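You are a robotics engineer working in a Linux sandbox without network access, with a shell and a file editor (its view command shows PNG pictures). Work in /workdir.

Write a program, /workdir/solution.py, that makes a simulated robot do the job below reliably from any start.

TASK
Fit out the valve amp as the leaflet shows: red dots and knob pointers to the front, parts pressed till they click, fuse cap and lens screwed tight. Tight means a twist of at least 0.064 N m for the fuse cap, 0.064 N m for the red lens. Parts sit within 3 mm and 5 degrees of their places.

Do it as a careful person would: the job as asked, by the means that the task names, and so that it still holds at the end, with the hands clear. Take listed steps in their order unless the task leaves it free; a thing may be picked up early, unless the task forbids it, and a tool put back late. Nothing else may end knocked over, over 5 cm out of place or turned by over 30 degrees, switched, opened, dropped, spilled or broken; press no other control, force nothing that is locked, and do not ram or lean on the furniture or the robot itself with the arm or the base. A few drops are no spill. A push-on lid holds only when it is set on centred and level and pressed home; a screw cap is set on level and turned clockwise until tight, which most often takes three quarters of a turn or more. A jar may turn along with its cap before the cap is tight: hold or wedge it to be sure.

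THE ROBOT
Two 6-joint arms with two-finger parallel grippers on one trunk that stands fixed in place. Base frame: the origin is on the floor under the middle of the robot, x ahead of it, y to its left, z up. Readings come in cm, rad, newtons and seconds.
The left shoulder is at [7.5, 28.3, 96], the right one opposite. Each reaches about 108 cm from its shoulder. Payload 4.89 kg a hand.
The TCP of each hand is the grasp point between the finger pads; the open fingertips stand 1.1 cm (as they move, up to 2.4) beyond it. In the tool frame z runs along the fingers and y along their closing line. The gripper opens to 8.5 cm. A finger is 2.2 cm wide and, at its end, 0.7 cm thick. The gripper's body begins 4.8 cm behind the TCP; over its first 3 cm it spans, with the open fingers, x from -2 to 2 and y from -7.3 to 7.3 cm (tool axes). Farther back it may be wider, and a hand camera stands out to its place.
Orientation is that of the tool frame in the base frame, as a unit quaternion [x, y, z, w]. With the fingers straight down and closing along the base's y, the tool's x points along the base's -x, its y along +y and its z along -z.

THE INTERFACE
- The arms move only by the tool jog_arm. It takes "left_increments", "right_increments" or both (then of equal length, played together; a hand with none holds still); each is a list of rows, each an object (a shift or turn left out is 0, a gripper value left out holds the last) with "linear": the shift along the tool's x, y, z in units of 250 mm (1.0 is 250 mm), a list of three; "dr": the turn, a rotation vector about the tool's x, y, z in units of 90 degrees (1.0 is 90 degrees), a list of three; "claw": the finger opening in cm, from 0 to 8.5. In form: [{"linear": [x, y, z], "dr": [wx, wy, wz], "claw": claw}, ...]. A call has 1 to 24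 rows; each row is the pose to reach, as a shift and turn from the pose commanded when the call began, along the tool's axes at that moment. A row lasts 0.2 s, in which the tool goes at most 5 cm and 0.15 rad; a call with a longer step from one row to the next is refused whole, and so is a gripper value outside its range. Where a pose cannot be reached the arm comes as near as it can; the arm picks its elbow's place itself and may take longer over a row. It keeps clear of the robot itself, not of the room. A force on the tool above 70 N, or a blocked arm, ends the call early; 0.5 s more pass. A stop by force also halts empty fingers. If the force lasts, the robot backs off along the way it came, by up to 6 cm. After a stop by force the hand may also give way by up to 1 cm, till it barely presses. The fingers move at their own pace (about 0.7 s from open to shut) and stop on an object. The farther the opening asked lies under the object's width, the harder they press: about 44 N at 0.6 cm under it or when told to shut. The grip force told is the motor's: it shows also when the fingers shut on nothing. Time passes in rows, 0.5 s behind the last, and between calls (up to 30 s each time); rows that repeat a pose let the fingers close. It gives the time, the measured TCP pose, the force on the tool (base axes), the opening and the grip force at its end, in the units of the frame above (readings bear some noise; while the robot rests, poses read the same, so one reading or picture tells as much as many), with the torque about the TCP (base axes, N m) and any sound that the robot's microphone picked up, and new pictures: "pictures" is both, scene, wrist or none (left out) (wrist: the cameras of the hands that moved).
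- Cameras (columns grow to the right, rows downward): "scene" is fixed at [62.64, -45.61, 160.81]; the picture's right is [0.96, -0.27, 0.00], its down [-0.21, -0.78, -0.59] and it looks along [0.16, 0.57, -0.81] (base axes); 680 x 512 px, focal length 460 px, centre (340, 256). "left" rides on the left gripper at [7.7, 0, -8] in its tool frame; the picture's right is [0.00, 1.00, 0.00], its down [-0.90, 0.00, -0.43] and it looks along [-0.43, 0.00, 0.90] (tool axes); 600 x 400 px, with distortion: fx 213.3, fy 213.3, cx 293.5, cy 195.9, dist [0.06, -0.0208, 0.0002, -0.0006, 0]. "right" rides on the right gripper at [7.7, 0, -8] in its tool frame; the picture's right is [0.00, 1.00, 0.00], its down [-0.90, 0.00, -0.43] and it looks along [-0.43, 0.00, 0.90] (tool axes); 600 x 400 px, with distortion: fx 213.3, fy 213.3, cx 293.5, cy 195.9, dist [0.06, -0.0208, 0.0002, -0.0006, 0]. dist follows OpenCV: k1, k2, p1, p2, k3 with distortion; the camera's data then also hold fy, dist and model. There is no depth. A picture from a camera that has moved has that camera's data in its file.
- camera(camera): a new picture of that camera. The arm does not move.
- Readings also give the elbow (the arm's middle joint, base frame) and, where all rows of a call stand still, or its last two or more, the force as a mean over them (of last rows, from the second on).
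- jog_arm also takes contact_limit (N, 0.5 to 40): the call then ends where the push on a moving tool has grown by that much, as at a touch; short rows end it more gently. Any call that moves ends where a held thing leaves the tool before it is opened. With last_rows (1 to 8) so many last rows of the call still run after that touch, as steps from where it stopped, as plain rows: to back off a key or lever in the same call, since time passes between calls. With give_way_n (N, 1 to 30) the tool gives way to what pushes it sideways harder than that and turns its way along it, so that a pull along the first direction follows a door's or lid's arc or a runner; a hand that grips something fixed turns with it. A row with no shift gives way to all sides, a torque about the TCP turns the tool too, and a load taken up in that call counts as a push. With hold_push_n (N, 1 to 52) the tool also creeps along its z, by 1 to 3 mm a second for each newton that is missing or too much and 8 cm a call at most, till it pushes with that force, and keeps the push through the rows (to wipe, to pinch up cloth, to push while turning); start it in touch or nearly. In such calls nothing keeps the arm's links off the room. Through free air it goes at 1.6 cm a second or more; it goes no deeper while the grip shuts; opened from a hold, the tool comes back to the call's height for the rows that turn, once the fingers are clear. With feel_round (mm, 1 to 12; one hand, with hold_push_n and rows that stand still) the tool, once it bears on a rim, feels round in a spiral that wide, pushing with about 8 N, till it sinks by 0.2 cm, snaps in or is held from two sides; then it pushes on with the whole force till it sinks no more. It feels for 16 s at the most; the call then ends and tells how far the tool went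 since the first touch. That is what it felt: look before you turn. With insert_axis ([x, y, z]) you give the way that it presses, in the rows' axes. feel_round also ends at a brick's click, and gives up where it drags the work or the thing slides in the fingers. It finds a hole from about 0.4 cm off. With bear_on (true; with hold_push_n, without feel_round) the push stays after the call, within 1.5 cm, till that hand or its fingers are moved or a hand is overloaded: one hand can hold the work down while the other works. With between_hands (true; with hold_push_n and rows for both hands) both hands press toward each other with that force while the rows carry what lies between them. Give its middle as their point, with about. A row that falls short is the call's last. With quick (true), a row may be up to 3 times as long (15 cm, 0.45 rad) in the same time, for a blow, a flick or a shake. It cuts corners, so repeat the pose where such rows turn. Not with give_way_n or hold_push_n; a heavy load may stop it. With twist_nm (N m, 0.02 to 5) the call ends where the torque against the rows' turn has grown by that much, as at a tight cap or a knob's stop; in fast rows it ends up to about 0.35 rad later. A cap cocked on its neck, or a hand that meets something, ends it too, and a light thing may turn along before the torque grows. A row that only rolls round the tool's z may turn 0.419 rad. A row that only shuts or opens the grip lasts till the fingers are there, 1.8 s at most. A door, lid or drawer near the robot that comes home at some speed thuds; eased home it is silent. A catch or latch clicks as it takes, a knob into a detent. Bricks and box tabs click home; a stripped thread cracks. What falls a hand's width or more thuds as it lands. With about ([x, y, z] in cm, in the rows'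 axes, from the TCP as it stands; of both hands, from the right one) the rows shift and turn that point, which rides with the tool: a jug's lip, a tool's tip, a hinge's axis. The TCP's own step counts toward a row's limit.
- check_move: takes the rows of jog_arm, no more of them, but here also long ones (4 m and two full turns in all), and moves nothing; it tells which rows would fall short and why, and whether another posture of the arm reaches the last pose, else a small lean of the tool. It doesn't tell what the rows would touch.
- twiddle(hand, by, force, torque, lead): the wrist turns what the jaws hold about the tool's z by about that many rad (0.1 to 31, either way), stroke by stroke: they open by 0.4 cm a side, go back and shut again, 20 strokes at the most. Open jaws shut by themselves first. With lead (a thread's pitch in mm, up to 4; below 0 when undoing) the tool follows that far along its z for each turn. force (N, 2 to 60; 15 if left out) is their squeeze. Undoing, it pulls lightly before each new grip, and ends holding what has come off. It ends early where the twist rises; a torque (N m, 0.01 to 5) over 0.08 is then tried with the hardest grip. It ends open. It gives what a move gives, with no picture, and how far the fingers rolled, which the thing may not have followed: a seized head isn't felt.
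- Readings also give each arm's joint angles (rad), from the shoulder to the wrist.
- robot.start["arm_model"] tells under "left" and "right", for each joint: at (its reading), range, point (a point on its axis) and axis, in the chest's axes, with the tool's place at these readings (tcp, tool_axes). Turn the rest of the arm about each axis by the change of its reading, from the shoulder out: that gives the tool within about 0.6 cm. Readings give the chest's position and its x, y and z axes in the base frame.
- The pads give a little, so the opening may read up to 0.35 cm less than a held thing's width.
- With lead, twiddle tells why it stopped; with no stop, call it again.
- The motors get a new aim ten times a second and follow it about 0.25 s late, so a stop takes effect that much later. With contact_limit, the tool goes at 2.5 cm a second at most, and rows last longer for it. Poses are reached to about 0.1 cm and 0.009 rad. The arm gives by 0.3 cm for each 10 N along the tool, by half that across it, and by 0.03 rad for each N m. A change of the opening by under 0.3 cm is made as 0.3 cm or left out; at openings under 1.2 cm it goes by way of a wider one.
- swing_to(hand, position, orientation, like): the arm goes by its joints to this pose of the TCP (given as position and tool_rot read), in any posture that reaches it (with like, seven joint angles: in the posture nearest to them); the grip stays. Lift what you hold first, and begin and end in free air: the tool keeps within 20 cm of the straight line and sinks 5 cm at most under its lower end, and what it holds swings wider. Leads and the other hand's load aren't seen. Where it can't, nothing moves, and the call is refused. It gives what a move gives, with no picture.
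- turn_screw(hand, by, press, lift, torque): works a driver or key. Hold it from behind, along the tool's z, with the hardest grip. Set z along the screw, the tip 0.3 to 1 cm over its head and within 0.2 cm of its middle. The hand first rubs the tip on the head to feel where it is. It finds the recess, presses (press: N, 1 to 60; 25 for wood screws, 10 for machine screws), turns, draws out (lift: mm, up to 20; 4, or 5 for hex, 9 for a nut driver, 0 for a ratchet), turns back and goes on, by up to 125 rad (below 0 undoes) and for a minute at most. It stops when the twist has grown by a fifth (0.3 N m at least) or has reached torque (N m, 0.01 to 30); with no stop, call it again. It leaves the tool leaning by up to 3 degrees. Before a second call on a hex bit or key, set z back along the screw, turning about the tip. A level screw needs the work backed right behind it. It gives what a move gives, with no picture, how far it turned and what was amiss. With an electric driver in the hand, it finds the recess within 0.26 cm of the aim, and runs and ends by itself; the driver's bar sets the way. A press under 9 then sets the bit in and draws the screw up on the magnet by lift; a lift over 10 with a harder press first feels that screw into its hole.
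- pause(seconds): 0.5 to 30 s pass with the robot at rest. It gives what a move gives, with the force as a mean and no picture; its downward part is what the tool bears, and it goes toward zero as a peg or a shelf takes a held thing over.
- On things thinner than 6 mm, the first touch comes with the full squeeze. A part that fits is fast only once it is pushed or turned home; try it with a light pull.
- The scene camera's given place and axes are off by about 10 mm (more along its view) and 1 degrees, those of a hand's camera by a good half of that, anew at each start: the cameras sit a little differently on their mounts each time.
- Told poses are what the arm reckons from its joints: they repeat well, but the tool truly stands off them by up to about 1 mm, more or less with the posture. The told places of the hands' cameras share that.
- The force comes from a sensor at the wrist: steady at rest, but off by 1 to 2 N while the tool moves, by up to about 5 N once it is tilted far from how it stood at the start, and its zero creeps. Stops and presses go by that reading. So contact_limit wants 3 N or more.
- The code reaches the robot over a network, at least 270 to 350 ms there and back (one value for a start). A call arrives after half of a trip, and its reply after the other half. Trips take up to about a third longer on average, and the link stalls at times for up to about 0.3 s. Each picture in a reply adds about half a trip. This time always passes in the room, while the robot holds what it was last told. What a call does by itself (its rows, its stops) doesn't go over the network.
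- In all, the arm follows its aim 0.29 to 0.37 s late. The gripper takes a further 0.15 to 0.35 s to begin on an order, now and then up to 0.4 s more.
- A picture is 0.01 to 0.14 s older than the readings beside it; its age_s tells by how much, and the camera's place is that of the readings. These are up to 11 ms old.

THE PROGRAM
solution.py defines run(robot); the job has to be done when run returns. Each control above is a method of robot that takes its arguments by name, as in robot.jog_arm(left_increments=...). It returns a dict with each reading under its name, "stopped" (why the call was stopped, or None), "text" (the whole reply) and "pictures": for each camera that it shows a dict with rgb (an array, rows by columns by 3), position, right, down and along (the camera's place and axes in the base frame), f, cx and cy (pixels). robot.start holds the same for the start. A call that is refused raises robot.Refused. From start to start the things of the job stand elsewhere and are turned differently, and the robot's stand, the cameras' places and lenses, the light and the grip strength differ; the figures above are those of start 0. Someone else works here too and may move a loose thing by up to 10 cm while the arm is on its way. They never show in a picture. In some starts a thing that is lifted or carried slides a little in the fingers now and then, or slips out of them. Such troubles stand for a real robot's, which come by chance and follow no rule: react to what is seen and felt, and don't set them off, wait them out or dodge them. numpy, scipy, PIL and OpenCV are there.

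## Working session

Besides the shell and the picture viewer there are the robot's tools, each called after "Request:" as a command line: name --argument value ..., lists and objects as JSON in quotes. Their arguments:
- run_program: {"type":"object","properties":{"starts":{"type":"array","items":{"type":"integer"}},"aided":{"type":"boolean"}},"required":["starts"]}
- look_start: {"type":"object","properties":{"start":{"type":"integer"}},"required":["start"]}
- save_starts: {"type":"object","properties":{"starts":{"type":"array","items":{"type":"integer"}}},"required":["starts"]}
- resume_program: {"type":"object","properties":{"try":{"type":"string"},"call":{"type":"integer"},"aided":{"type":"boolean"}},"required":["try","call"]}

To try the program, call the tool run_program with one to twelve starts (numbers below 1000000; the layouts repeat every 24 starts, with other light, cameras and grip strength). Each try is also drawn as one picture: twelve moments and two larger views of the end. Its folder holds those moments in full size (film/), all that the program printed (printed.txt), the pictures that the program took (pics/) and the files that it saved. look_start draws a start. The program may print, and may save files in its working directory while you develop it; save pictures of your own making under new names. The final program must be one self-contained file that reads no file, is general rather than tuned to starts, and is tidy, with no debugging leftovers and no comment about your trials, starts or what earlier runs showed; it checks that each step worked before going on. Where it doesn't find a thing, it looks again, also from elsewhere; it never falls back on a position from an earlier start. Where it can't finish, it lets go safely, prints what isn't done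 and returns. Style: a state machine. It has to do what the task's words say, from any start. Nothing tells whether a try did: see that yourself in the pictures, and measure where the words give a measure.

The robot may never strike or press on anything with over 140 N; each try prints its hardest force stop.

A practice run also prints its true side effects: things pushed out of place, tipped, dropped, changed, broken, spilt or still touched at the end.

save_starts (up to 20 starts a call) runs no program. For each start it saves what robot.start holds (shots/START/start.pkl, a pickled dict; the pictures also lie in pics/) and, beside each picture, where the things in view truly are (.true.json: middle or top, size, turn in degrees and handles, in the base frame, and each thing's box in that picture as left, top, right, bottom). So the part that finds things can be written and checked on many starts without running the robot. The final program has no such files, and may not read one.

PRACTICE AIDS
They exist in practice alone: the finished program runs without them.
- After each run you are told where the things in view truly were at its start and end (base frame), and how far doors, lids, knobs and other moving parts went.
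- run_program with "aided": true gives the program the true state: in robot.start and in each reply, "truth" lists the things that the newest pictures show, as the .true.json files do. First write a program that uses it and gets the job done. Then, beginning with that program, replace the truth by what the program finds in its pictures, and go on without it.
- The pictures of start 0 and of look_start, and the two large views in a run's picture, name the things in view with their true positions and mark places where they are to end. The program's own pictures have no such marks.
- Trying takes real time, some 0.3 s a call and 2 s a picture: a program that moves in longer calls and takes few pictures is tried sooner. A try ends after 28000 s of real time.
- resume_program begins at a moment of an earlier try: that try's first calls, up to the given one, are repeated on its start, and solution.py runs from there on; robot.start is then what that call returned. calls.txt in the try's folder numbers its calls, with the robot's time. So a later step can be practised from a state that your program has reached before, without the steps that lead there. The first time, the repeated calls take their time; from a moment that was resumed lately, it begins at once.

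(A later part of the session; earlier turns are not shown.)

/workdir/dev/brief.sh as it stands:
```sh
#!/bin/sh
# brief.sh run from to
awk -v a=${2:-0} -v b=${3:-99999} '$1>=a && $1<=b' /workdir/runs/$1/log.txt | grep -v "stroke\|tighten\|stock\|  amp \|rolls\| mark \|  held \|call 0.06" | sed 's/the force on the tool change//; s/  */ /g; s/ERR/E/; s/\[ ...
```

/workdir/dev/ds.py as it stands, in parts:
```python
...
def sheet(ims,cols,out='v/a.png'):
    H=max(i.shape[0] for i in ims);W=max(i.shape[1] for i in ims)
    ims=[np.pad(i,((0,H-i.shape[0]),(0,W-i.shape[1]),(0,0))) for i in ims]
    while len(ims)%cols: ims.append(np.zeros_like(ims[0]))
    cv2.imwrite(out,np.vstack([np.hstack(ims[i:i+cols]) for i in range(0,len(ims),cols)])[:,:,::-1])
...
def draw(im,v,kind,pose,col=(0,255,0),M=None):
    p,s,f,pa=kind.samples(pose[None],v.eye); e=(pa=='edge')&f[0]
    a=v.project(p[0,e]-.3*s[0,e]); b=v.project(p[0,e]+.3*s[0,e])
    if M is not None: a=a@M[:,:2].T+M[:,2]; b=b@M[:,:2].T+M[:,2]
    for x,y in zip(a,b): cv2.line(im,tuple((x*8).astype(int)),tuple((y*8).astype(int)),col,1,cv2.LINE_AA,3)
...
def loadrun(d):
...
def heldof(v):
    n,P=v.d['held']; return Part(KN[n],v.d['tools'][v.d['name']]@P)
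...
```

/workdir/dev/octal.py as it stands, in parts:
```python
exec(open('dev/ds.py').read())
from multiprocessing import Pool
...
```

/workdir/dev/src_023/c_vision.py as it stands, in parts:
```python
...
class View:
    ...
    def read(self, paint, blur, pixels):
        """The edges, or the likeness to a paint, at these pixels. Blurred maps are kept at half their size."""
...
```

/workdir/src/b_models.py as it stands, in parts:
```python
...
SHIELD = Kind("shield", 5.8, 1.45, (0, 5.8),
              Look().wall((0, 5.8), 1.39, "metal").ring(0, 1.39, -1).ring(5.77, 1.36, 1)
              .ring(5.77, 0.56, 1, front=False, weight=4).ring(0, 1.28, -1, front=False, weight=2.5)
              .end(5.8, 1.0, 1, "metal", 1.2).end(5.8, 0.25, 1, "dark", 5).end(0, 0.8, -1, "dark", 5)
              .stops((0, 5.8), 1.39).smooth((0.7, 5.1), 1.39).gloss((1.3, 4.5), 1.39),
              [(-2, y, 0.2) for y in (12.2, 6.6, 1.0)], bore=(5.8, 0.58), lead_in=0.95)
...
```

Request:
run_program --starts '[120,121,122,123,125,126,127,132,136,137,142,143]'

```text
start 120: the program ran to its end; ended at 2291 s after 1113 calls; force stops 0; side effects: none; picture: runs/029_start120/film.png
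truly, at the start (base frame, cm): mains fuse middle [73.0, -12.5, 76.1], turned -90.0 degrees; black power valve middle [88.5, 43.5, 79.2], turned -65.0 degrees; black power valve middle [88.5, 37.0, 79.2], turned -120.0 degrees; brown rectifier valve middle [88.5, 30.5, 79.2], turned -75.0 degrees; can capacitor middle [80.3, 53.3, 75.6], turned 176.0 degrees; can capacitor middle [74.7, 53.2, 75.6], turned 179.0 degrees; small valve middle [73.5, 43.0, 77.5], turned -70.0 degrees; valve shield middle [70.9, -16.1, 77.4], turned 87.0 degrees; small valve middle [73.5, 37.0, 77.5], turned -115.0 degrees; valve shield middle [98.8, -16.1, 75.4], turned 30.0 degrees; small valve middle [73.5, 31.0, 77.5], turned -60.0 degrees; valve shield middle [87.9, -10.7, 75.9], turned 165.0 degrees; cream knob middle [84.3, -11.5, 75.3], turned -60.0 degrees; cream knob middle [84.3, -16.9, 75.3], turned -130.0 degrees; cream knob middle [84.3, -22.3, 75.3], turned -105.0 degrees; cream knob middle [78.8, -11.5, 75.3], turned -40.0 degrees
truly, at the end (base frame, cm): mains fuse middle [73.9, -4.5, 81.3], turned 61.0 degrees; black power valve middle [87.4, 20.1, 84.3], turned -91.0 degrees; black power valve middle [87.4, 14.3, 84.3], turned -90.0 degrees; brown rectifier valve middle [87.3, 8.5, 84.3], turned -92.0 degrees; can capacitor middle [79.5, 2.7, 83.3], turned -91.0 degrees; can capacitor middle [79.5, -3.7, 83.3], turned -91.0 degrees; small valve middle [79.5, 9.5, 82.6], turned -91.0 degrees; valve shield middle [79.6, 20.7, 82.8], turned -108.0 degrees; small valve middle [79.6, 15.1, 82.6], turned -90.0 degrees; valve shield middle [79.6, 15.1, 82.8], turned -165.0 degrees; small valve middle [79.6, 20.7, 82.6], turned -90.0 degrees; valve shield middle [79.5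, 9.5, 82.8], turned 14.0 degrees; cream knob middle [73.9, 6.0, 80.8], turned -90.0 degrees; cream knob middle [74.0, 16.0, 80.8], turned -88.0 degrees; cream knob middle [74.0, 21.0, 80.8], turned -91.0 degrees; cream knob middle [74.0, 11.0, 80.8], turned -90.0 degrees
END notes 0 fitted 19 t 2290.8 cpu153 MB 399

start 121: the program ran to its end; ended at 2746 s after 1303 calls; force stops 0; side effects: none; picture: runs/029_start121/film.png
truly, at the start (base frame, cm): mains fuse middle [73.0, -7.5, 76.1], turned -90.0 degrees; black power valve middle [88.5, 48.5, 79.2], turned -65.0 degrees; black power valve middle [88.5, 42.0, 79.2], turned -120.0 degrees; brown rectifier valve middle [88.5, 35.5, 79.2], turned -75.0 degrees; can capacitor middle [77.3, 58.9, 75.6], turned 161.0 degrees; can capacitor middle [75.0, 43.5, 77.0], turned -104.0 degrees; small valve middle [73.5, 48.0, 77.5], turned -70.0 degrees; valve shield middle [90.0, -8.4, 75.9], turned -56.0 degrees; small valve middle [69.7, 41.0, 76.4], turned -73.0 degrees; valve shield middle [97.7, -16.8, 75.4], turned 61.0 degrees; small valve middle [73.5, 36.0, 77.5], turned -60.0 degrees; valve shield middle [95.9, -7.8, 75.4], turned 95.0 degrees; cream knob middle [84.3, -6.5, 75.3], turned -60.0 degrees; cream knob middle [84.3, -11.9, 75.3], turned -130.0 degrees; cream knob middle [84.3, -17.3, 75.3], turned -105.0 degrees; cream knob middle [78.8, -6.5, 75.3], turned -40.0 degrees
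truly, at the end (base frame, cm): black power valve middle [87.4, 19.3, 84.3], turned -90.0 degrees; black power valve middle [87.4, 25.1, 84.3], turned -90.0 degrees; brown rectifier valve middle [87.3, 13.5, 84.3], turned -91.0 degrees; can capacitor middle [79.5, 1.3, 83.3], turned -92.0 degrees; can capacitor middle [79.5, 7.7, 83.3], turned -90.0 degrees; small valve middle [79.6, 20.1, 82.6], turned -90.0 degrees; valve shield middle [79.6, 25.7, 82.8], turned -166.0 degrees; small valve middle [79.5, 14.5, 82.6], turned -94.0 degrees; valve shield middle [79.6, 20.1, 82.8], turned -108.0 degrees; small valve middle [79.6, 25.7, 82.6], turned -90.0 degrees; valve shield middle [79.5, 14.5, 82.8], turned -165.0 degrees; cream knob middle [73.9, 11.0, 80.8], turned -91.0 degrees; cream knob middle [73.9, 16.0, 80.8], turned -88.0 degrees; cream knob middle [74.0, 21.0, 80.8], turned -91.0 degrees; cream knob middle [74.0, 26.0, 80.8], turned -91.0 degrees; fuse cap middle [73.9, 0.5, 82.2], turned -175.0 degrees
375 the cage has slid in the fingers
490 press_on_top: the cage does not click home
509 the cage has slid in the fingers
509 line_up: the cage does not sit right in the fingers
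516 the cage has slid in the fingers
523 the cage has slid in the fingers
END notes 8 fitted 19 t 2746.2 cpu174 MB 465

start 122: the program ran to its end; ended at 2273 s after 1036 calls; force stops 0; side effects: none; picture: runs/029_start122/film.png
truly, at the start (base frame, cm): mains fuse middle [68.0, -12.5, 76.1], turned -90.0 degrees; black power valve middle [83.5, 43.5, 79.2], turned -65.0 degrees; black power valve middle [83.5, 37.0, 79.2], turned -120.0 degrees; brown rectifier valve middle [83.5, 30.5, 79.2], turned -75.0 degrees; can capacitor middle [87.9, 53.5, 75.6], turned -60.0 degrees; can capacitor middle [79.2, 52.1, 75.6], turned 155.0 degrees; small valve middle [68.5, 43.0, 77.5], turned -70.0 degrees; valve shield middle [84.2, -19.2, 75.9], turned 82.0 degrees; small valve middle [68.5, 37.0, 77.5], turned -115.0 degrees; valve shield middle [91.5, -14.0, 75.4], turned -76.0 degrees; small valve middle [68.5, 31.0, 77.5], turned -60.0 degrees; valve shield middle [94.0, -25.6, 75.4], turned 60.0 degrees; cream knob middle [79.3, -11.5, 75.3], turned -60.0 degrees; cream knob middle [79.3, -16.9, 75.3], turned -130.0 degrees; cream knob middle [79.3, -22.3, 75.3], turned -105.0 degrees; cream knob middle [73.8, -11.5, 75.3], turned -40.0 degrees
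truly, at the end (base frame, cm): black power valve middle [82.4, 20.1, 84.3], turned -90.0 degrees; black power valve middle [82.3, 14.3, 84.3], turned -90.0 degrees; brown rectifier valve middle [82.3, 8.5, 84.3], turned -90.0 degrees; can capacitor middle [74.5, -3.7, 83.3], turned -90.0 degrees; can capacitor middle [74.5, 2.7, 83.3], turned -89.0 degrees; small valve middle [74.5, 9.5, 82.6], turned -89.0 degrees; valve shield middle [74.6, 20.7, 82.8], turned 165.0 degrees; small valve middle [74.6, 15.1, 82.6], turned -90.0 degrees; valve shield middle [74.5, 9.5, 82.8], turned 41.0 degrees; valve shield middle [74.6, 15.1, 82.8], turned -167.0 degrees; cream knob middle [68.9, 6.0, 80.8], turned -91.0 degrees; cream knob middle [69.0, 16.0, 80.8], turned -91.0 degrees; cream knob middle [69.0, 21.0, 80.8], turned -90.0 degrees; cream knob middle [68.9, 11.0, 80.8], turned -89.0 degrees; fuse cap middle [68.9, -4.5, 82.2], turned 17.0 degrees; red lens middle [68.9, 0.9, 80.8], turned 51.0 degrees
END notes 0 fitted 19 t 2272.7 cpu153 MB 436

start 123: the program ran to its end; ended at 1919 s after 949 calls; force stops 0; side effects: none; picture: runs/029_start123/film.png
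truly, at the start (base frame, cm): mains fuse middle [68.0, -17.5, 76.1], turned -90.0 degrees; black power valve middle [83.5, 38.5, 79.2], turned -65.0 degrees; black power valve middle [83.5, 32.0, 79.2], turned -120.0 degrees; brown rectifier valve middle [83.5, 25.5, 79.2], turned -75.0 degrees; can capacitor middle [71.8, 47.5, 75.6], turned -178.0 degrees; can capacitor middle [84.3, 47.8, 75.6], turned 91.0 degrees; small valve middle [68.5, 38.0, 77.5], turned -70.0 degrees; valve shield middle [84.9, -26.8, 75.9], turned 177.0 degrees; small valve middle [68.5, 32.0, 77.5], turned -115.0 degrees; valve shield middle [95.2, -34.9, 75.4], turned 141.0 degrees; small valve middle [68.5, 26.0, 77.5], turned -60.0 degrees; valve shield middle [67.4, -26.6, 75.9], turned 143.0 degrees; cream knob middle [79.3, -16.5, 75.3], turned -60.0 degrees; cream knob middle [79.3, -21.9, 75.3], turned -130.0 degrees; cream knob middle [79.3, -27.3, 75.3], turned -105.0 degrees; cream knob middle [73.8, -16.5, 75.3], turned -40.0 degrees
truly, at the end (base frame, cm): mains fuse middle [68.9, -9.4, 81.3], turned -59.0 degrees; black power valve middle [82.3, 15.1, 84.3], turned -90.0 degrees; black power valve middle [82.3, 9.3, 84.3], turned -90.0 degrees; brown rectifier valve middle [82.3, 3.5, 84.3], turned -91.0 degrees; can capacitor middle [74.5, -8.7, 83.3], turned -90.0 degrees; can capacitor middle [74.5, -2.3, 83.3], turned -91.0 degrees; small valve middle [74.5, 10.1, 82.6], turned -91.0 degrees; valve shield middle [74.5, 15.7, 82.8], turned 149.0 degrees; small valve middle [74.5, 4.5, 82.6], turned -91.0 degrees; valve shield middle [74.5, 4.5, 82.8], turned 180.0 degrees; small valve middle [74.5, 15.7, 82.6], turned -91.0 degrees; valve shield middle [74.5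, 10.1, 82.8], turned 166.0 degrees; cream knob middle [68.9, 1.0, 80.8], turned -92.0 degrees; cream knob middle [68.9, 11.0, 80.8], turned -90.0 degrees; cream knob middle [68.9, 16.0, 80.8], turned -91.0 degrees; cream knob middle [68.9, 6.0, 80.8], turned -93.0 degrees
542 pick: the capacitor does not show at its place
END notes 1 fitted 19 t 1918.4 cpu133 MB 412

start 125: the program did not end by itself; ended at 375 s after 184 calls; force stops 0; side effects: va guard is still touched; picture: runs/029_start125/film.png
truly, at the start (base frame, cm): mains fuse middle [68.0, -2.5, 76.1], turned -90.0 degrees; black power valve middle [83.5, 53.5, 79.2], turned -65.0 degrees; black power valve middle [83.5, 47.0, 79.2], turned -120.0 degrees; brown rectifier valve middle [83.5, 40.5, 79.2], turned -75.0 degrees; can capacitor middle [70.3, 62.1, 75.6], turned -8.0 degrees; can capacitor middle [81.8, 63.7, 75.6], turned 167.0 degrees; small valve middle [68.5, 53.0, 77.5], turned -70.0 degrees; valve shield middle [85.3, -1.5, 77.4], turned -90.0 degrees; small valve middle [68.5, 47.0, 77.5], turned -115.0 degrees; valve shield middle [67.3, -11.4, 75.9], turned -156.0 degrees; small valve middle [68.5, 41.0, 77.5], turned -60.0 degrees; valve shield middle [68.9, -6.0, 75.9], turned 4.0 degrees; cream knob middle [79.3, -1.5, 75.3], turned -60.0 degrees; cream knob middle [79.3, -6.9, 75.3], turned -130.0 degrees; cream knob middle [79.3, -12.3, 75.3], turned -105.0 degrees; cream knob middle [73.8, -1.5, 75.3], turned -40.0 degrees
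truly, at the end (base frame, cm): mains fuse middle [68.0, -2.5, 76.1], turned -90.0 degrees; black power valve middle [82.3, 24.3, 84.3], turned -90.0 degrees; black power valve middle [82.3, 30.1, 84.3], turned -91.0 degrees; brown rectifier valve middle [82.3, 18.5, 84.3], turned -90.0 degrees; can capacitor middle [70.3, 62.1, 75.6], turned -8.0 degrees; can capacitor middle [81.8, 63.7, 75.6], turned 167.0 degrees; small valve middle [68.5, 53.0, 77.5], turned -70.0 degrees; valve shield middle [85.3, -1.5, 77.4], turned -90.0 degrees; small valve middle [68.5, 47.0, 77.5], turned -115.0 degrees; valve shield middle [67.0, -11.3, 75.9], turned 159.0 degrees; small valve middle [68.5, 41.0, 77.5], turned -60.0 degrees; valve shield middle [68.9, -5.7, 75.9], turned 91.0 degrees; cream knob middle [79.3, -1.5, 75.3], turned -60.0 degrees; cream knob middle [79.3, -6.9, 75.3], turned -130.0 degrees; cream knob middle [79.3, -12.3, 75.3], turned -105.0 degrees; cream knob middle [73.8, -1.5, 75.3], turned -40.0 degrees

start 126: the program ran to its end; ended at 1942 s after 953 calls; force stops 0; side effects: none; picture: runs/029_start126/film.png
truly, at the start (base frame, cm): mains fuse middle [68.0, -12.5, 76.1], turned -90.0 degrees; black power valve middle [83.5, 43.5, 79.2], turned -65.0 degrees; black power valve middle [83.5, 37.0, 79.2], turned -120.0 degrees; brown rectifier valve middle [83.5, 30.5, 79.2], turned -75.0 degrees; can capacitor middle [83.2, 53.5, 75.6], turned 150.0 degrees; can capacitor middle [76.5, 33.5, 78.2], turned -55.0 degrees; small valve middle [68.5, 43.0, 77.5], turned -70.0 degrees; valve shield middle [92.7, -16.9, 75.4], turned 116.0 degrees; small valve middle [68.5, 37.0, 77.5], turned -115.0 degrees; valve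 shield middle [93.6, -31.0, 75.4], turned 73.0 degrees; small valve middle [68.5, 31.0, 77.5], turned -60.0 degrees; valve shield middle [66.5, -19.6, 75.9], turned 124.0 degrees; cream knob middle [79.3, -11.5, 75.3], turned -60.0 degrees; cream knob middle [79.3, -16.9, 75.3], turned -130.0 degrees; cream knob middle [79.3, -22.3, 75.3], turned -105.0 degrees; cream knob middle [73.8, -11.5, 75.3], turned -40.0 degrees
truly, at the end (base frame, cm): black power valve middle [82.4, 20.0, 84.3], turned -90.0 degrees; black power valve middle [82.4, 14.2, 84.3], turned -90.0 degrees; brown rectifier valve middle [82.4, 8.4, 84.3], turned -90.0 degrees; can capacitor middle [74.5, -3.7, 83.3], turned -89.0 degrees; can capacitor middle [74.6, 2.7, 83.3], turned -90.0 degrees; small valve middle [74.6, 9.5, 82.6], turned -89.0 degrees; valve shield middle [74.6, 9.5, 82.8], turned -135.0 degrees; valve shield middle [74.6, 20.7, 82.8], turned -150.0 degrees; small valve middle [74.6, 15.1, 82.6], turned -89.0 degrees; valve shield middle [74.6, 15.1, 82.8], turned -109.0 degrees; cream knob middle [69.0, 6.0, 80.8], turned -90.0 degrees; cream knob middle [69.0, 16.0, 80.8], turned -90.0 degrees; cream knob middle [69.0, 21.0, 80.8], turned -90.0 degrees; cream knob middle [69.0, 11.0, 80.8], turned -91.0 degrees; fuse cap middle [68.9, -4.5, 82.2], turned 75.0 degrees; red lens middle [68.9, 0.9, 80.8], turned 47.0 degrees
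END notes 0 fitted 19 t 1942.1 cpu130 MB 435

start 127: the program ran to its end; ended at 2365 s after 1154 calls; force stops 0; side effects: none; picture: runs/029_start127/film.png
truly, at the start (base frame, cm): mains fuse middle [68.0, -17.5, 76.1], turned -90.0 degrees; black power valve middle [83.5, 38.5, 79.2], turned -65.0 degrees; black power valve middle [83.5, 32.0, 79.2], turned -120.0 degrees; brown rectifier valve middle [83.5, 25.5, 79.2], turned -75.0 degrees; can capacitor middle [65.8, 47.7, 75.6], turned 159.0 degrees; can capacitor middle [69.6, 28.1, 77.0], turned -94.0 degrees; small valve middle [68.5, 38.0, 77.5], turned -70.0 degrees; valve shield middle [93.8, -21.3, 75.4], turned 166.0 degrees; small valve middle [68.5, 32.0, 77.5], turned -115.0 degrees; valve shield middle [93.1, -28.5, 75.4], turned -12.0 degrees; small valve middle [71.2, 21.2, 75.5], turned 116.0 degrees; valve shield middle [85.4, -22.7, 75.9], turned 165.0 degrees; cream knob middle [79.3, -16.5, 75.3], turned -60.0 degrees; cream knob middle [79.3, -21.9, 75.3], turned -130.0 degrees; cream knob middle [79.3, -27.3, 75.3], turned -105.0 degrees; cream knob middle [73.8, -16.5, 75.3], turned -40.0 degrees
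truly, at the end (base frame, cm): black power valve middle [82.3, 15.1, 84.3], turned -89.0 degrees; black power valve middle [82.3, 9.3, 84.3], turned -89.0 degrees; brown rectifier valve middle [82.3, 3.5, 84.3], turned -90.0 degrees; can capacitor middle [74.5, -8.7, 83.3], turned -90.0 degrees; can capacitor middle [74.5, -2.3, 83.3], turned -90.0 degrees; small valve middle [74.5, 10.1, 82.6], turned -90.0 degrees; valve shield middle [74.5, 4.5, 82.8], turned 180.0 degrees; small valve middle [74.5, 15.7, 82.6], turned -90.0 degrees; valve shield middle [74.5, 10.1, 82.8], turned 164.0 degrees; small valve middle [74.5, 4.5, 82.6], turned -90.0 degrees; valve shield middle [74.5, 15.7, 82.8], turned 165.0 degrees; cream knob middle [68.9, 1.0, 80.8], turned -91.0 degrees; cream knob middle [68.9, 16.0, 80.8], turned -92.0 degrees; cream knob middle [68.9, 11.0, 80.8], turned -92.0 degrees; cream knob middle [68.9, 6.0, 80.8], turned -91.0 degrees; fuse cap middle [68.9, -9.5, 82.2], turned 62.0 degrees
1001 enter: the small valve catches on something
END notes 1 fitted 19 t 2365.3 cpu178 MB 466

start 132: the program ran to its end; ended at 1909 s after 1006 calls; force stops 0; side effects: va shield on the floor; picture: runs/029_start132/film.png
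truly, at the start (base frame, cm): mains fuse middle [68.0, -12.5, 76.1], turned -90.0 degrees; black power valve middle [83.5, 43.5, 79.2], turned -65.0 degrees; black power valve middle [83.5, 37.0, 79.2], turned -120.0 degrees; brown rectifier valve middle [83.5, 30.5, 79.2], turned -75.0 degrees; can capacitor middle [73.1, 51.7, 75.6], turned -174.0 degrees; can capacitor middle [76.5, 33.5, 78.2], turned -55.0 degrees; small valve middle [68.5, 43.0, 77.5], turned -70.0 degrees; valve shield middle [69.1, -17.4, 75.9], turned 62.0 degrees; small valve middle [68.5, 37.0, 77.5], turned -115.0 degrees; valve shield middle [85.3, -13.2, 75.9], turned -153.0 degrees; small valve middle [68.5, 31.0, 77.5], turned -60.0 degrees; valve shield middle [94.1, -19.6, 75.4], turned 22.0 degrees; cream knob middle [79.3, -11.5, 75.3], turned -60.0 degrees; cream knob middle [79.3, -16.9, 75.3], turned -130.0 degrees; cream knob middle [79.3, -22.3, 75.3], turned -105.0 degrees; cream knob middle [73.8, -11.5, 75.3], turned -40.0 degrees
truly, at the end (base frame, cm): mains fuse middle [68.0, -12.5, 76.1], turned -90.0 degrees; black power valve middle [82.4, 20.0, 84.3], turned -90.0 degrees; black power valve middle [82.3, 14.2, 84.3], turned -89.0 degrees; brown rectifier valve middle [82.3, 8.4, 84.3], turned -90.0 degrees; can capacitor middle [74.6, -3.7, 83.3], turned -90.0 degrees; can capacitor middle [74.5, 2.7, 83.3], turned -89.0 degrees; small valve middle [74.5, 15.1, 82.6], turned -90.0 degrees; valve shield middle [17.5, 25.5, 1.4], turned 62.0 degrees; small valve middle [74.5, 9.5, 82.6], turned -88.0 degrees; valve shield middle [74.6, 20.7, 82.8], turned -119.0 degrees; small valve middle [74.6, 20.7, 82.6], turned -89.0 degrees; valve shield middle [74.5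, 15.1, 82.8], turned -164.0 degrees; cream knob middle [79.3, -11.5, 75.3], turned -60.0 degrees; cream knob middle [79.3, -16.9, 75.3], turned -130.0 degrees; cream knob middle [79.3, -22.3, 75.3], turned -105.0 degrees; cream knob middle [73.8, -11.5, 75.3], turned -40.0 degrees
544 pick: the capacitor does not show at its place
565 the capacitor is no longer where it was
1042 the shield is no longer where it was
1901 can't find a shield
1901 not done:
END notes 5 fitted 11 t 1908.6 cpu213 MB 462

start 136: the program did not end by itself; ended at 1168 s after 600 calls; force stops 0; side effects: none; picture: runs/029_start136/film.png
truly, at the start (base frame, cm): mains fuse middle [35.7, -60.5, 76.1], turned -135.0 degrees; black power valve middle [86.3, -31.8, 79.2], turned -110.0 degrees; black power valve middle [81.7, -36.4, 79.2], turned -165.0 degrees; brown rectifier valve middle [77.1, -41.0, 79.2], turned -120.0 degrees; can capacitor middle [90.4, -22.1, 75.6], turned -45.0 degrees; can capacitor middle [89.0, -14.3, 75.6], turned -135.0 degrees; small valve middle [75.3, -21.6, 77.5], turned -115.0 degrees; valve shield middle [46.0, -75.0, 75.9], turned 52.0 degrees; small valve middle [71.1, -25.8, 77.5], turned -160.0 degrees; valve shield middle [48.8, -83.0, 75.4], turned 21.0 degrees; small valve middle [66.8, -30.1, 77.5], turned -105.0 degrees; valve shield middle [40.9, -89.7, 75.4], turned -115.0 degrees; cream knob middle [44.4, -67.7, 75.3], turned -105.0 degrees; cream knob middle [40.6, -71.6, 75.3], turned -175.0 degrees; cream knob middle [36.8, -75.4, 75.3], turned -150.0 degrees; cream knob middle [40.5, -63.9, 75.3], turned -85.0 degrees
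truly, at the end (base frame, cm): black power valve middle [64.8, -51.6, 84.3], turned -135.0 degrees; black power valve middle [68.9, -47.5, 84.3], turned -135.0 degrees; brown rectifier valve middle [60.7, -55.7, 84.3], turned -137.0 degrees; can capacitor middle [51.1, -54.3, 83.3], turned -136.0 degrees; can capacitor middle [46.6, -58.8, 83.3], turned -136.0 degrees; small valve middle [55.9, -49.5, 82.6], turned -138.0 degrees; valve shield middle [59.9, -45.5, 82.8], turned 64.0 degrees; small valve middle [63.8, -41.6, 82.6], turned -136.0 degrees; valve shield middle [63.8, -41.6, 82.8], turned 68.0 degrees; small valve middle [59.9, -45.5, 82.6], turned -137.0 degrees; valve shield middle [40.9, -89.7, 75.4], turned -115.0 degrees; cream knob middle [44.4, -67.7, 75.3], turned -105.0 degrees; cream knob middle [40.6, -71.6, 75.3], turned -175.0 degrees; cream knob middle [36.8, -75.4, 75.3], turned -150.0 degrees; cream knob middle [40.6, -63.9, 75.3], turned -85.0 degrees; fuse cap middle [36.5, -67.5, 75.6], turned -135.0 degrees

start 137: the program ran to its end; ended at 2234 s after 1123 calls; force stops 0; side effects: none; picture: runs/029_start137/film.png
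truly, at the start (base frame, cm): mains fuse middle [78.0, -7.5, 76.1], turned -90.0 degrees; black power valve middle [93.5, 48.5, 79.2], turned -65.0 degrees; black power valve middle [93.5, 42.0, 79.2], turned -120.0 degrees; brown rectifier valve middle [93.5, 35.5, 79.2], turned -75.0 degrees; can capacitor middle [82.4, 46.3, 76.1], turned 1.0 degrees; can capacitor middle [79.2, 59.1, 75.6], turned 28.0 degrees; small valve middle [78.5, 48.0, 77.5], turned -70.0 degrees; valve shield middle [100.7, -12.5, 75.4], turned -91.0 degrees; small valve middle [78.5, 42.0, 77.5], turned -115.0 degrees; valve shield middle [102.5, -20.4, 75.4], turned 89.0 degrees; small valve middle [78.5, 36.0, 77.5], turned -60.0 degrees; valve shield middle [95.3, -17.3, 77.4], turned -90.0 degrees; cream knob middle [89.3, -6.5, 75.3], turned -60.0 degrees; cream knob middle [89.3, -11.9, 75.3], turned -130.0 degrees; cream knob middle [89.3, -17.3, 75.3], turned -105.0 degrees; cream knob middle [83.8, -6.5, 75.3], turned -40.0 degrees
truly, at the end (base frame, cm): black power valve middle [92.3, 19.2, 84.3], turned -90.0 degrees; black power valve middle [92.3, 25.0, 84.3], turned -91.0 degrees; brown rectifier valve middle [92.3, 13.4, 84.3], turned -89.0 degrees; can capacitor middle [84.5, 1.2, 83.3], turned -91.0 degrees; can capacitor middle [84.5, 7.6, 83.3], turned -91.0 degrees; valve shield middle [84.5, 14.4, 82.8], turned -121.0 degrees; valve shield middle [84.5, 20.0, 82.8], turned -164.0 degrees; valve shield middle [84.5, 25.6, 82.8], turned -60.0 degrees; cream knob middle [78.9, 11.0, 80.8], turned -89.0 degrees; cream knob middle [78.9, 16.0, 80.8], turned -92.0 degrees; cream knob middle [78.9, 21.0, 80.8], turned -90.0 degrees; cream knob middle [78.9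, 26.0, 80.8], turned -90.0 degrees; fuse cap middle [78.9, 0.5, 82.2], turned -151.0 degrees; red lens middle [78.9, 5.9, 80.8], turned 47.0 degrees; valve guard middle [92.3, 19.2, 84.7], turned -90.0 degrees
END notes 0 fitted 19 t 2234.2 cpu134 MB 401

start 142: the program ran to its end; ended at 2130 s after 1060 calls; force stops 0; side effects: none; picture: runs/029_start142/film.png
truly, at the start (base frame, cm): mains fuse middle [68.0, -12.5, 76.1], turned -90.0 degrees; black power valve middle [83.5, 43.5, 79.2], turned -65.0 degrees; black power valve middle [83.5, 37.0, 79.2], turned -120.0 degrees; brown rectifier valve middle [83.5, 30.5, 79.2], turned -75.0 degrees; can capacitor middle [69.7, 39.6, 77.0], turned 85.0 degrees; can capacitor middle [70.5, 52.7, 75.6], turned 176.0 degrees; small valve middle [68.5, 43.0, 77.5], turned -70.0 degrees; valve shield middle [68.0, -17.8, 75.9], turned -20.0 degrees; small valve middle [68.5, 37.0, 77.5], turned -115.0 degrees; valve shield middle [92.7, -17.3, 75.4], turned 172.0 degrees; small valve middle [68.5, 31.0, 77.5], turned -60.0 degrees; valve shield middle [84.6, -17.5, 75.9], turned -134.0 degrees; cream knob middle [81.0, -12.5, 75.3], turned -67.0 degrees; cream knob middle [79.3, -16.9, 75.3], turned -130.0 degrees; cream knob middle [79.3, -22.3, 75.3], turned -105.0 degrees; cream knob middle [73.8, -11.5, 75.3], turned -40.0 degrees
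truly, at the end (base frame, cm): mains fuse middle [68.9, -4.5, 81.3], turned 60.0 degrees; black power valve middle [82.3, 20.1, 84.3], turned -90.0 degrees; black power valve middle [82.3, 14.3, 84.3], turned -90.0 degrees; brown rectifier valve middle [82.3, 8.5, 84.3], turned -90.0 degrees; can capacitor middle [74.5, 2.7, 83.3], turned -90.0 degrees; can capacitor middle [74.5, -3.7, 83.3], turned -91.0 degrees; small valve middle [74.5, 15.1, 82.6], turned -90.0 degrees; valve shield middle [74.5, 20.7, 82.8], turned -158.0 degrees; small valve middle [74.5, 9.5, 82.6], turned -91.0 degrees; valve shield middle [74.5, 9.5, 82.8], turned 178.0 degrees; small valve middle [74.5, 20.7, 82.6], turned -91.0 degrees; valve shield middle [74.5, 15.1, 82.8], turned 122.0 degrees; cream knob middle [68.9, 6.0, 80.8], turned -90.0 degrees; cream knob middle [68.9, 21.0, 80.8], turned -90.0 degrees; cream knob middle [68.9, 11.0, 80.8], turned -90.0 degrees; cream knob middle [68.9, 16.0, 80.8], turned -92.0 degrees
END notes 0 fitted 19 t 2129.7 cpu150 MB 482

start 143: the program ran to its end; ended at 2322 s after 1188 calls; force stops 0; side effects: none; picture: runs/029_start143/film.png
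truly, at the start (base frame, cm): mains fuse middle [73.0, -7.5, 76.1], turned -90.0 degrees; black power valve middle [88.5, 48.5, 79.2], turned -65.0 degrees; black power valve middle [88.5, 42.0, 79.2], turned -120.0 degrees; brown rectifier valve middle [88.5, 35.5, 79.2], turned -75.0 degrees; can capacitor middle [92.8, 54.9, 75.6], turned 2.0 degrees; can capacitor middle [67.3, 40.5, 75.6], turned -92.0 degrees; small valve middle [73.5, 48.0, 77.5], turned -70.0 degrees; valve shield middle [89.4, -10.4, 75.9], turned 126.0 degrees; small valve middle [73.5, 42.0, 77.5], turned -115.0 degrees; valve shield middle [95.8, -6.9, 75.4], turned 83.0 degrees; small valve middle [73.5, 36.0, 77.5], turned -60.0 degrees; valve shield middle [98.1, -20.1, 75.4], turned -1.0 degrees; cream knob middle [84.3, -6.5, 75.3], turned -60.0 degrees; cream knob middle [84.3, -11.9, 75.3], turned -130.0 degrees; cream knob middle [84.3, -17.3, 75.3], turned -105.0 degrees; cream knob middle [78.8, -6.5, 75.3], turned -40.0 degrees
truly, at the end (base frame, cm): black power valve middle [87.3, 19.2, 84.3], turned -90.0 degrees; black power valve middle [87.3, 25.0, 84.3], turned -90.0 degrees; brown rectifier valve middle [87.3, 13.4, 84.3], turned -90.0 degrees; can capacitor middle [79.5, 1.2, 83.3], turned -90.0 degrees; can capacitor middle [79.5, 7.6, 83.3], turned -90.0 degrees; small valve middle [79.5, 14.4, 82.6], turned -90.0 degrees; valve shield middle [79.5, 25.6, 82.8], turned -165.0 degrees; small valve middle [79.5, 20.0, 82.6], turned -90.0 degrees; valve shield middle [79.5, 14.4, 82.8], turned 179.0 degrees; small valve middle [79.5, 25.6, 82.6], turned -90.0 degrees; valve shield middle [79.5, 20.0, 82.8], turned 74.0 degrees; cream knob middle [73.9, 10.9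, 80.8], turned -90.0 degrees; cream knob middle [73.9, 15.9, 80.8], turned -90.0 degrees; cream knob middle [73.9, 25.9, 80.8], turned -90.0 degrees; cream knob middle [73.9, 20.9, 80.8], turned -90.0 degrees; fuse cap middle [73.9, 0.4, 82.2], turned 32.0 degrees
568 pick: the capacitor does not show at its place
END notes 1 fitted 19 t 2321.8 cpu148 MB 406
```

```bash
cd /workdir; free -m; cat /sys/fs/cgroup/memory.max /sys/fs/cgroup/memory.events /sys/fs/cgroup/memory.peak 2>/dev/null; dmesg 2>/dev/null | tail -5; for s in 125 136; do ls runs/029_start$s; cat runs/029_start$s/printed.txt; tail -3 runs/029_start$s/log.txt | cut -c1-150; tail -3 runs/029_start$s/calls.txt; done
```

```text
               total        used        free      shared  buff/cache   available
Mem:            3984         355        3569          13         295        3629
Swap:              0           0           0
calls.txt
film
film.png
log.txt
pics
printed.txt
solution.py
 329 ## rectifier fitted
 340   exam l 2 cage [  0. -36.  -0.   0.  -0.   0.] m0.44 
 340   plan 2.2 left tilt15 lean15 tip6.1 w 5.2 -> None
182 373.1 s jog_arm
183 374.2 s jog_arm
184 374.6 s camera
calls.txt
film
film.png
log.txt
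pics
printed.txt
solution.py
1142    call 4.5 F [1.5 0.4 2.1] M0.000 gap 2.84 over0.22  the force on the tool change
1150    press 10@0.21 18@0.19 22@0.08 3@0.08 click
1154 ## shield fitted
598 1166.8 s jog_arm
599 1167.8 s jog_arm
600 1168.1 s camera
```

```bash
cd /workdir && W=130 dev/brief.sh 029_start132 850 1100; echo; W=130 dev/brief.sh 029_start121 340 700
```

```text
 858 exam l 2 small valve [-8. 34.5 180. 3. 0. 0. ] m0.37 
 858 plan 1.4 left tilt0 lean0 tip1.9 w 2.1 -> None
 886 call 4.5 F [0.1 0.9 -0.1] M0.000 gap 2.04 over0.29 
 898 press 3@0.10 9@0.08 17@0.07 21@-0.05 1@-0.05 click
 902 ## small valve fitted
 911 exam l 2 small valve [-8. 28.4 180. 3. 0. 0. ] m0.34 
 911 plan 1.4 left tilt0 lean0 tip1.9 w 2.1 -> None
 941 call 4.5 F [-1. 0.7 2.2] M0.010 gap 2.04 over-0.01 
 950 press 8@-0.03 14@-0.04 19@-0.14 0@-0.14 click
 954 ## small valve fitted
 973 exam r 3 shield [-7.1 -26. 69. 1. -0. 0.4] m0.44 
 973 plan 12.6 left tilt60 lean30 tip0.8 w 2.9 -> [-9. 15. 180. 0. 0. 0.]
1020 call 4.5 F [-0.9 -0.1 3.6] M0.150 gap 2.81 over0.04 
1024 call F [-0.5 -0.3 2.3] M0.100 gap 4.68 thud, thud, thud, thud None
1042 exam l 0 shield [-9. 15. 180. 0. 0. 0.] m0.34 
1042 ## the shield is no longer where it was

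 342 exam l 2 cage [0. -36. -0.1 0. -0.1 0. ] m0.41 
 342 plan 3.6 left tilt15 lean15 tip6.1 w 5.2 -> None
 375 ## the cage has slid in the fingers
 386 call 4.5 F [0.2 -3.1 -2.2] M-0.020 gap 5.2 over6.13 
 419 press -0@5.91 0@5.58 -0@5.08 -0@4.74 -0@4.42 -1@4.02 -1@3.65 -1@3.33 0@3.00 -1@2.64 -1@2.23 -1@1.92 -1@1.51 -0@1.27 -1@0.82 6
 427 hemmed -3@0.90 6@1.01 6@0.97 -2@0.89 False
 441 call 8 4 F [0.5 1.6 5.6] M-0.180 gap 5.2 over-0.40 None : [0.29, -1.17, -0.04]
 443 press 2@-0.40 
 443 FELT -0.4019768399685262 
 456 call 4.5 F [-0.4 0.5 1.7] M0.020 gap 0.0 
 478 press 6@92.91 13@92.90 18@92.89 24@92.89 30@92.88 35@92.87 42@92.87 47@92.87 54@92.87 58@92.87 2@92.93 
 490 ## press_on_top: the cage does not click home
 509 ## the cage has slid in the fingers
 509 ## line_up: the cage does not sit right in the fingers
 516 ## the cage has slid in the fingers
 523 ## the cage has slid in the fingers
 532 call 4.5 F [0. 0. -1.9] M0.010 gap 5.2 over0.29 
 546 exam l 2 cage [-8.5 -26.8 90.5 0. -0. 0. ] m0.54 
 546 plan 2.1 left tilt0 lean0 tip6.0 w 5.2 -> None
 587 call 4.5 F [0.6 2.7 -1.3] M-0.030 gap 5.2 over1.08 
 599 press -3@0.66 -1@0.35 1@0.14 6@0.11 10@0.09 0@0.11 
 613 press 6@0.09 12@0.08 18@0.08 24@0.05 29@0.04 31@-0.23 1@-0.21 
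 613 FELT 0.10877594071085639 
 625 call 4.5 F [1.2 0.1 1.5] M0.000 gap 0.0 
 639 press 5@92.11 12@92.10 17@92.09 24@92.08 28@92.03 35@91.93 2@91.96 click
 641 ## cage fitted
 656 exam l 3 capacitor [-6.4 30. 166. 1. -0. -0.5] m0.39 
 656 plan 13.1 left tilt53 lean39 tip3.0 w 3.2 -> [0. 25. 180. 3. 0. 0.]
 691 call 4.5 F [3. -1.7 -2. ] M0.260 gap 3.2 over-0.12 
```

```bash
cd /workdir && awk '$2>965 && $2<1030' runs/029_start132/calls.txt | tr '\n' ';'; cat > /tmp/t.py <<'EOF'
exec(open('dev/ds.py').read())
D,V=loadrun('029_start132'); W=[v for v in V if 955<v.d['time']<1036]; ims=[]
for v in W:
    im=v.rgb.copy()
    if v.d['held']: draw(im,v,SHIELD,heldof(v).pose)
    im=np.ascontiguousarray(im[::-1,::-1][40:340,130:470]); cv2.putText(im,'%d %s'%(v.d['time'],v.d['state']),(2,14),0,.5,(255,255,0)); ims.append(im)
sheet(ims,3)
EOF
python /tmp/t.py
```

```text
499 967.7 s jog_arm;500 968.9 s jog_arm;501 969.2 s camera;502 971.6 s jog_arm;503 972.7 s jog_arm;504 973.0 s camera;505 986.9 s jog_arm;506 992.5 s jog_arm;507 993.6 s jog_arm;508 994.0 s camera;509 997.5 s jog_arm;510 998.8 s jog_arm;511 1001.2 s jog_arm;512 1001.6 s camera;513 1003.6 s jog_arm;514 1009.5 s jog_arm;515 1011.8 s jog_arm;516 1012.9 s jog_arm;517 1013.2 s camera;518 1014.8 s jog_arm;519 1016.1 s jog_arm;520 1017.4 s jog_arm;521 1019.7 s jog_arm;522 1021.5 s jog_arm;523 1024.0 s jog_arm;524 1028.9 s jog_arm;
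```

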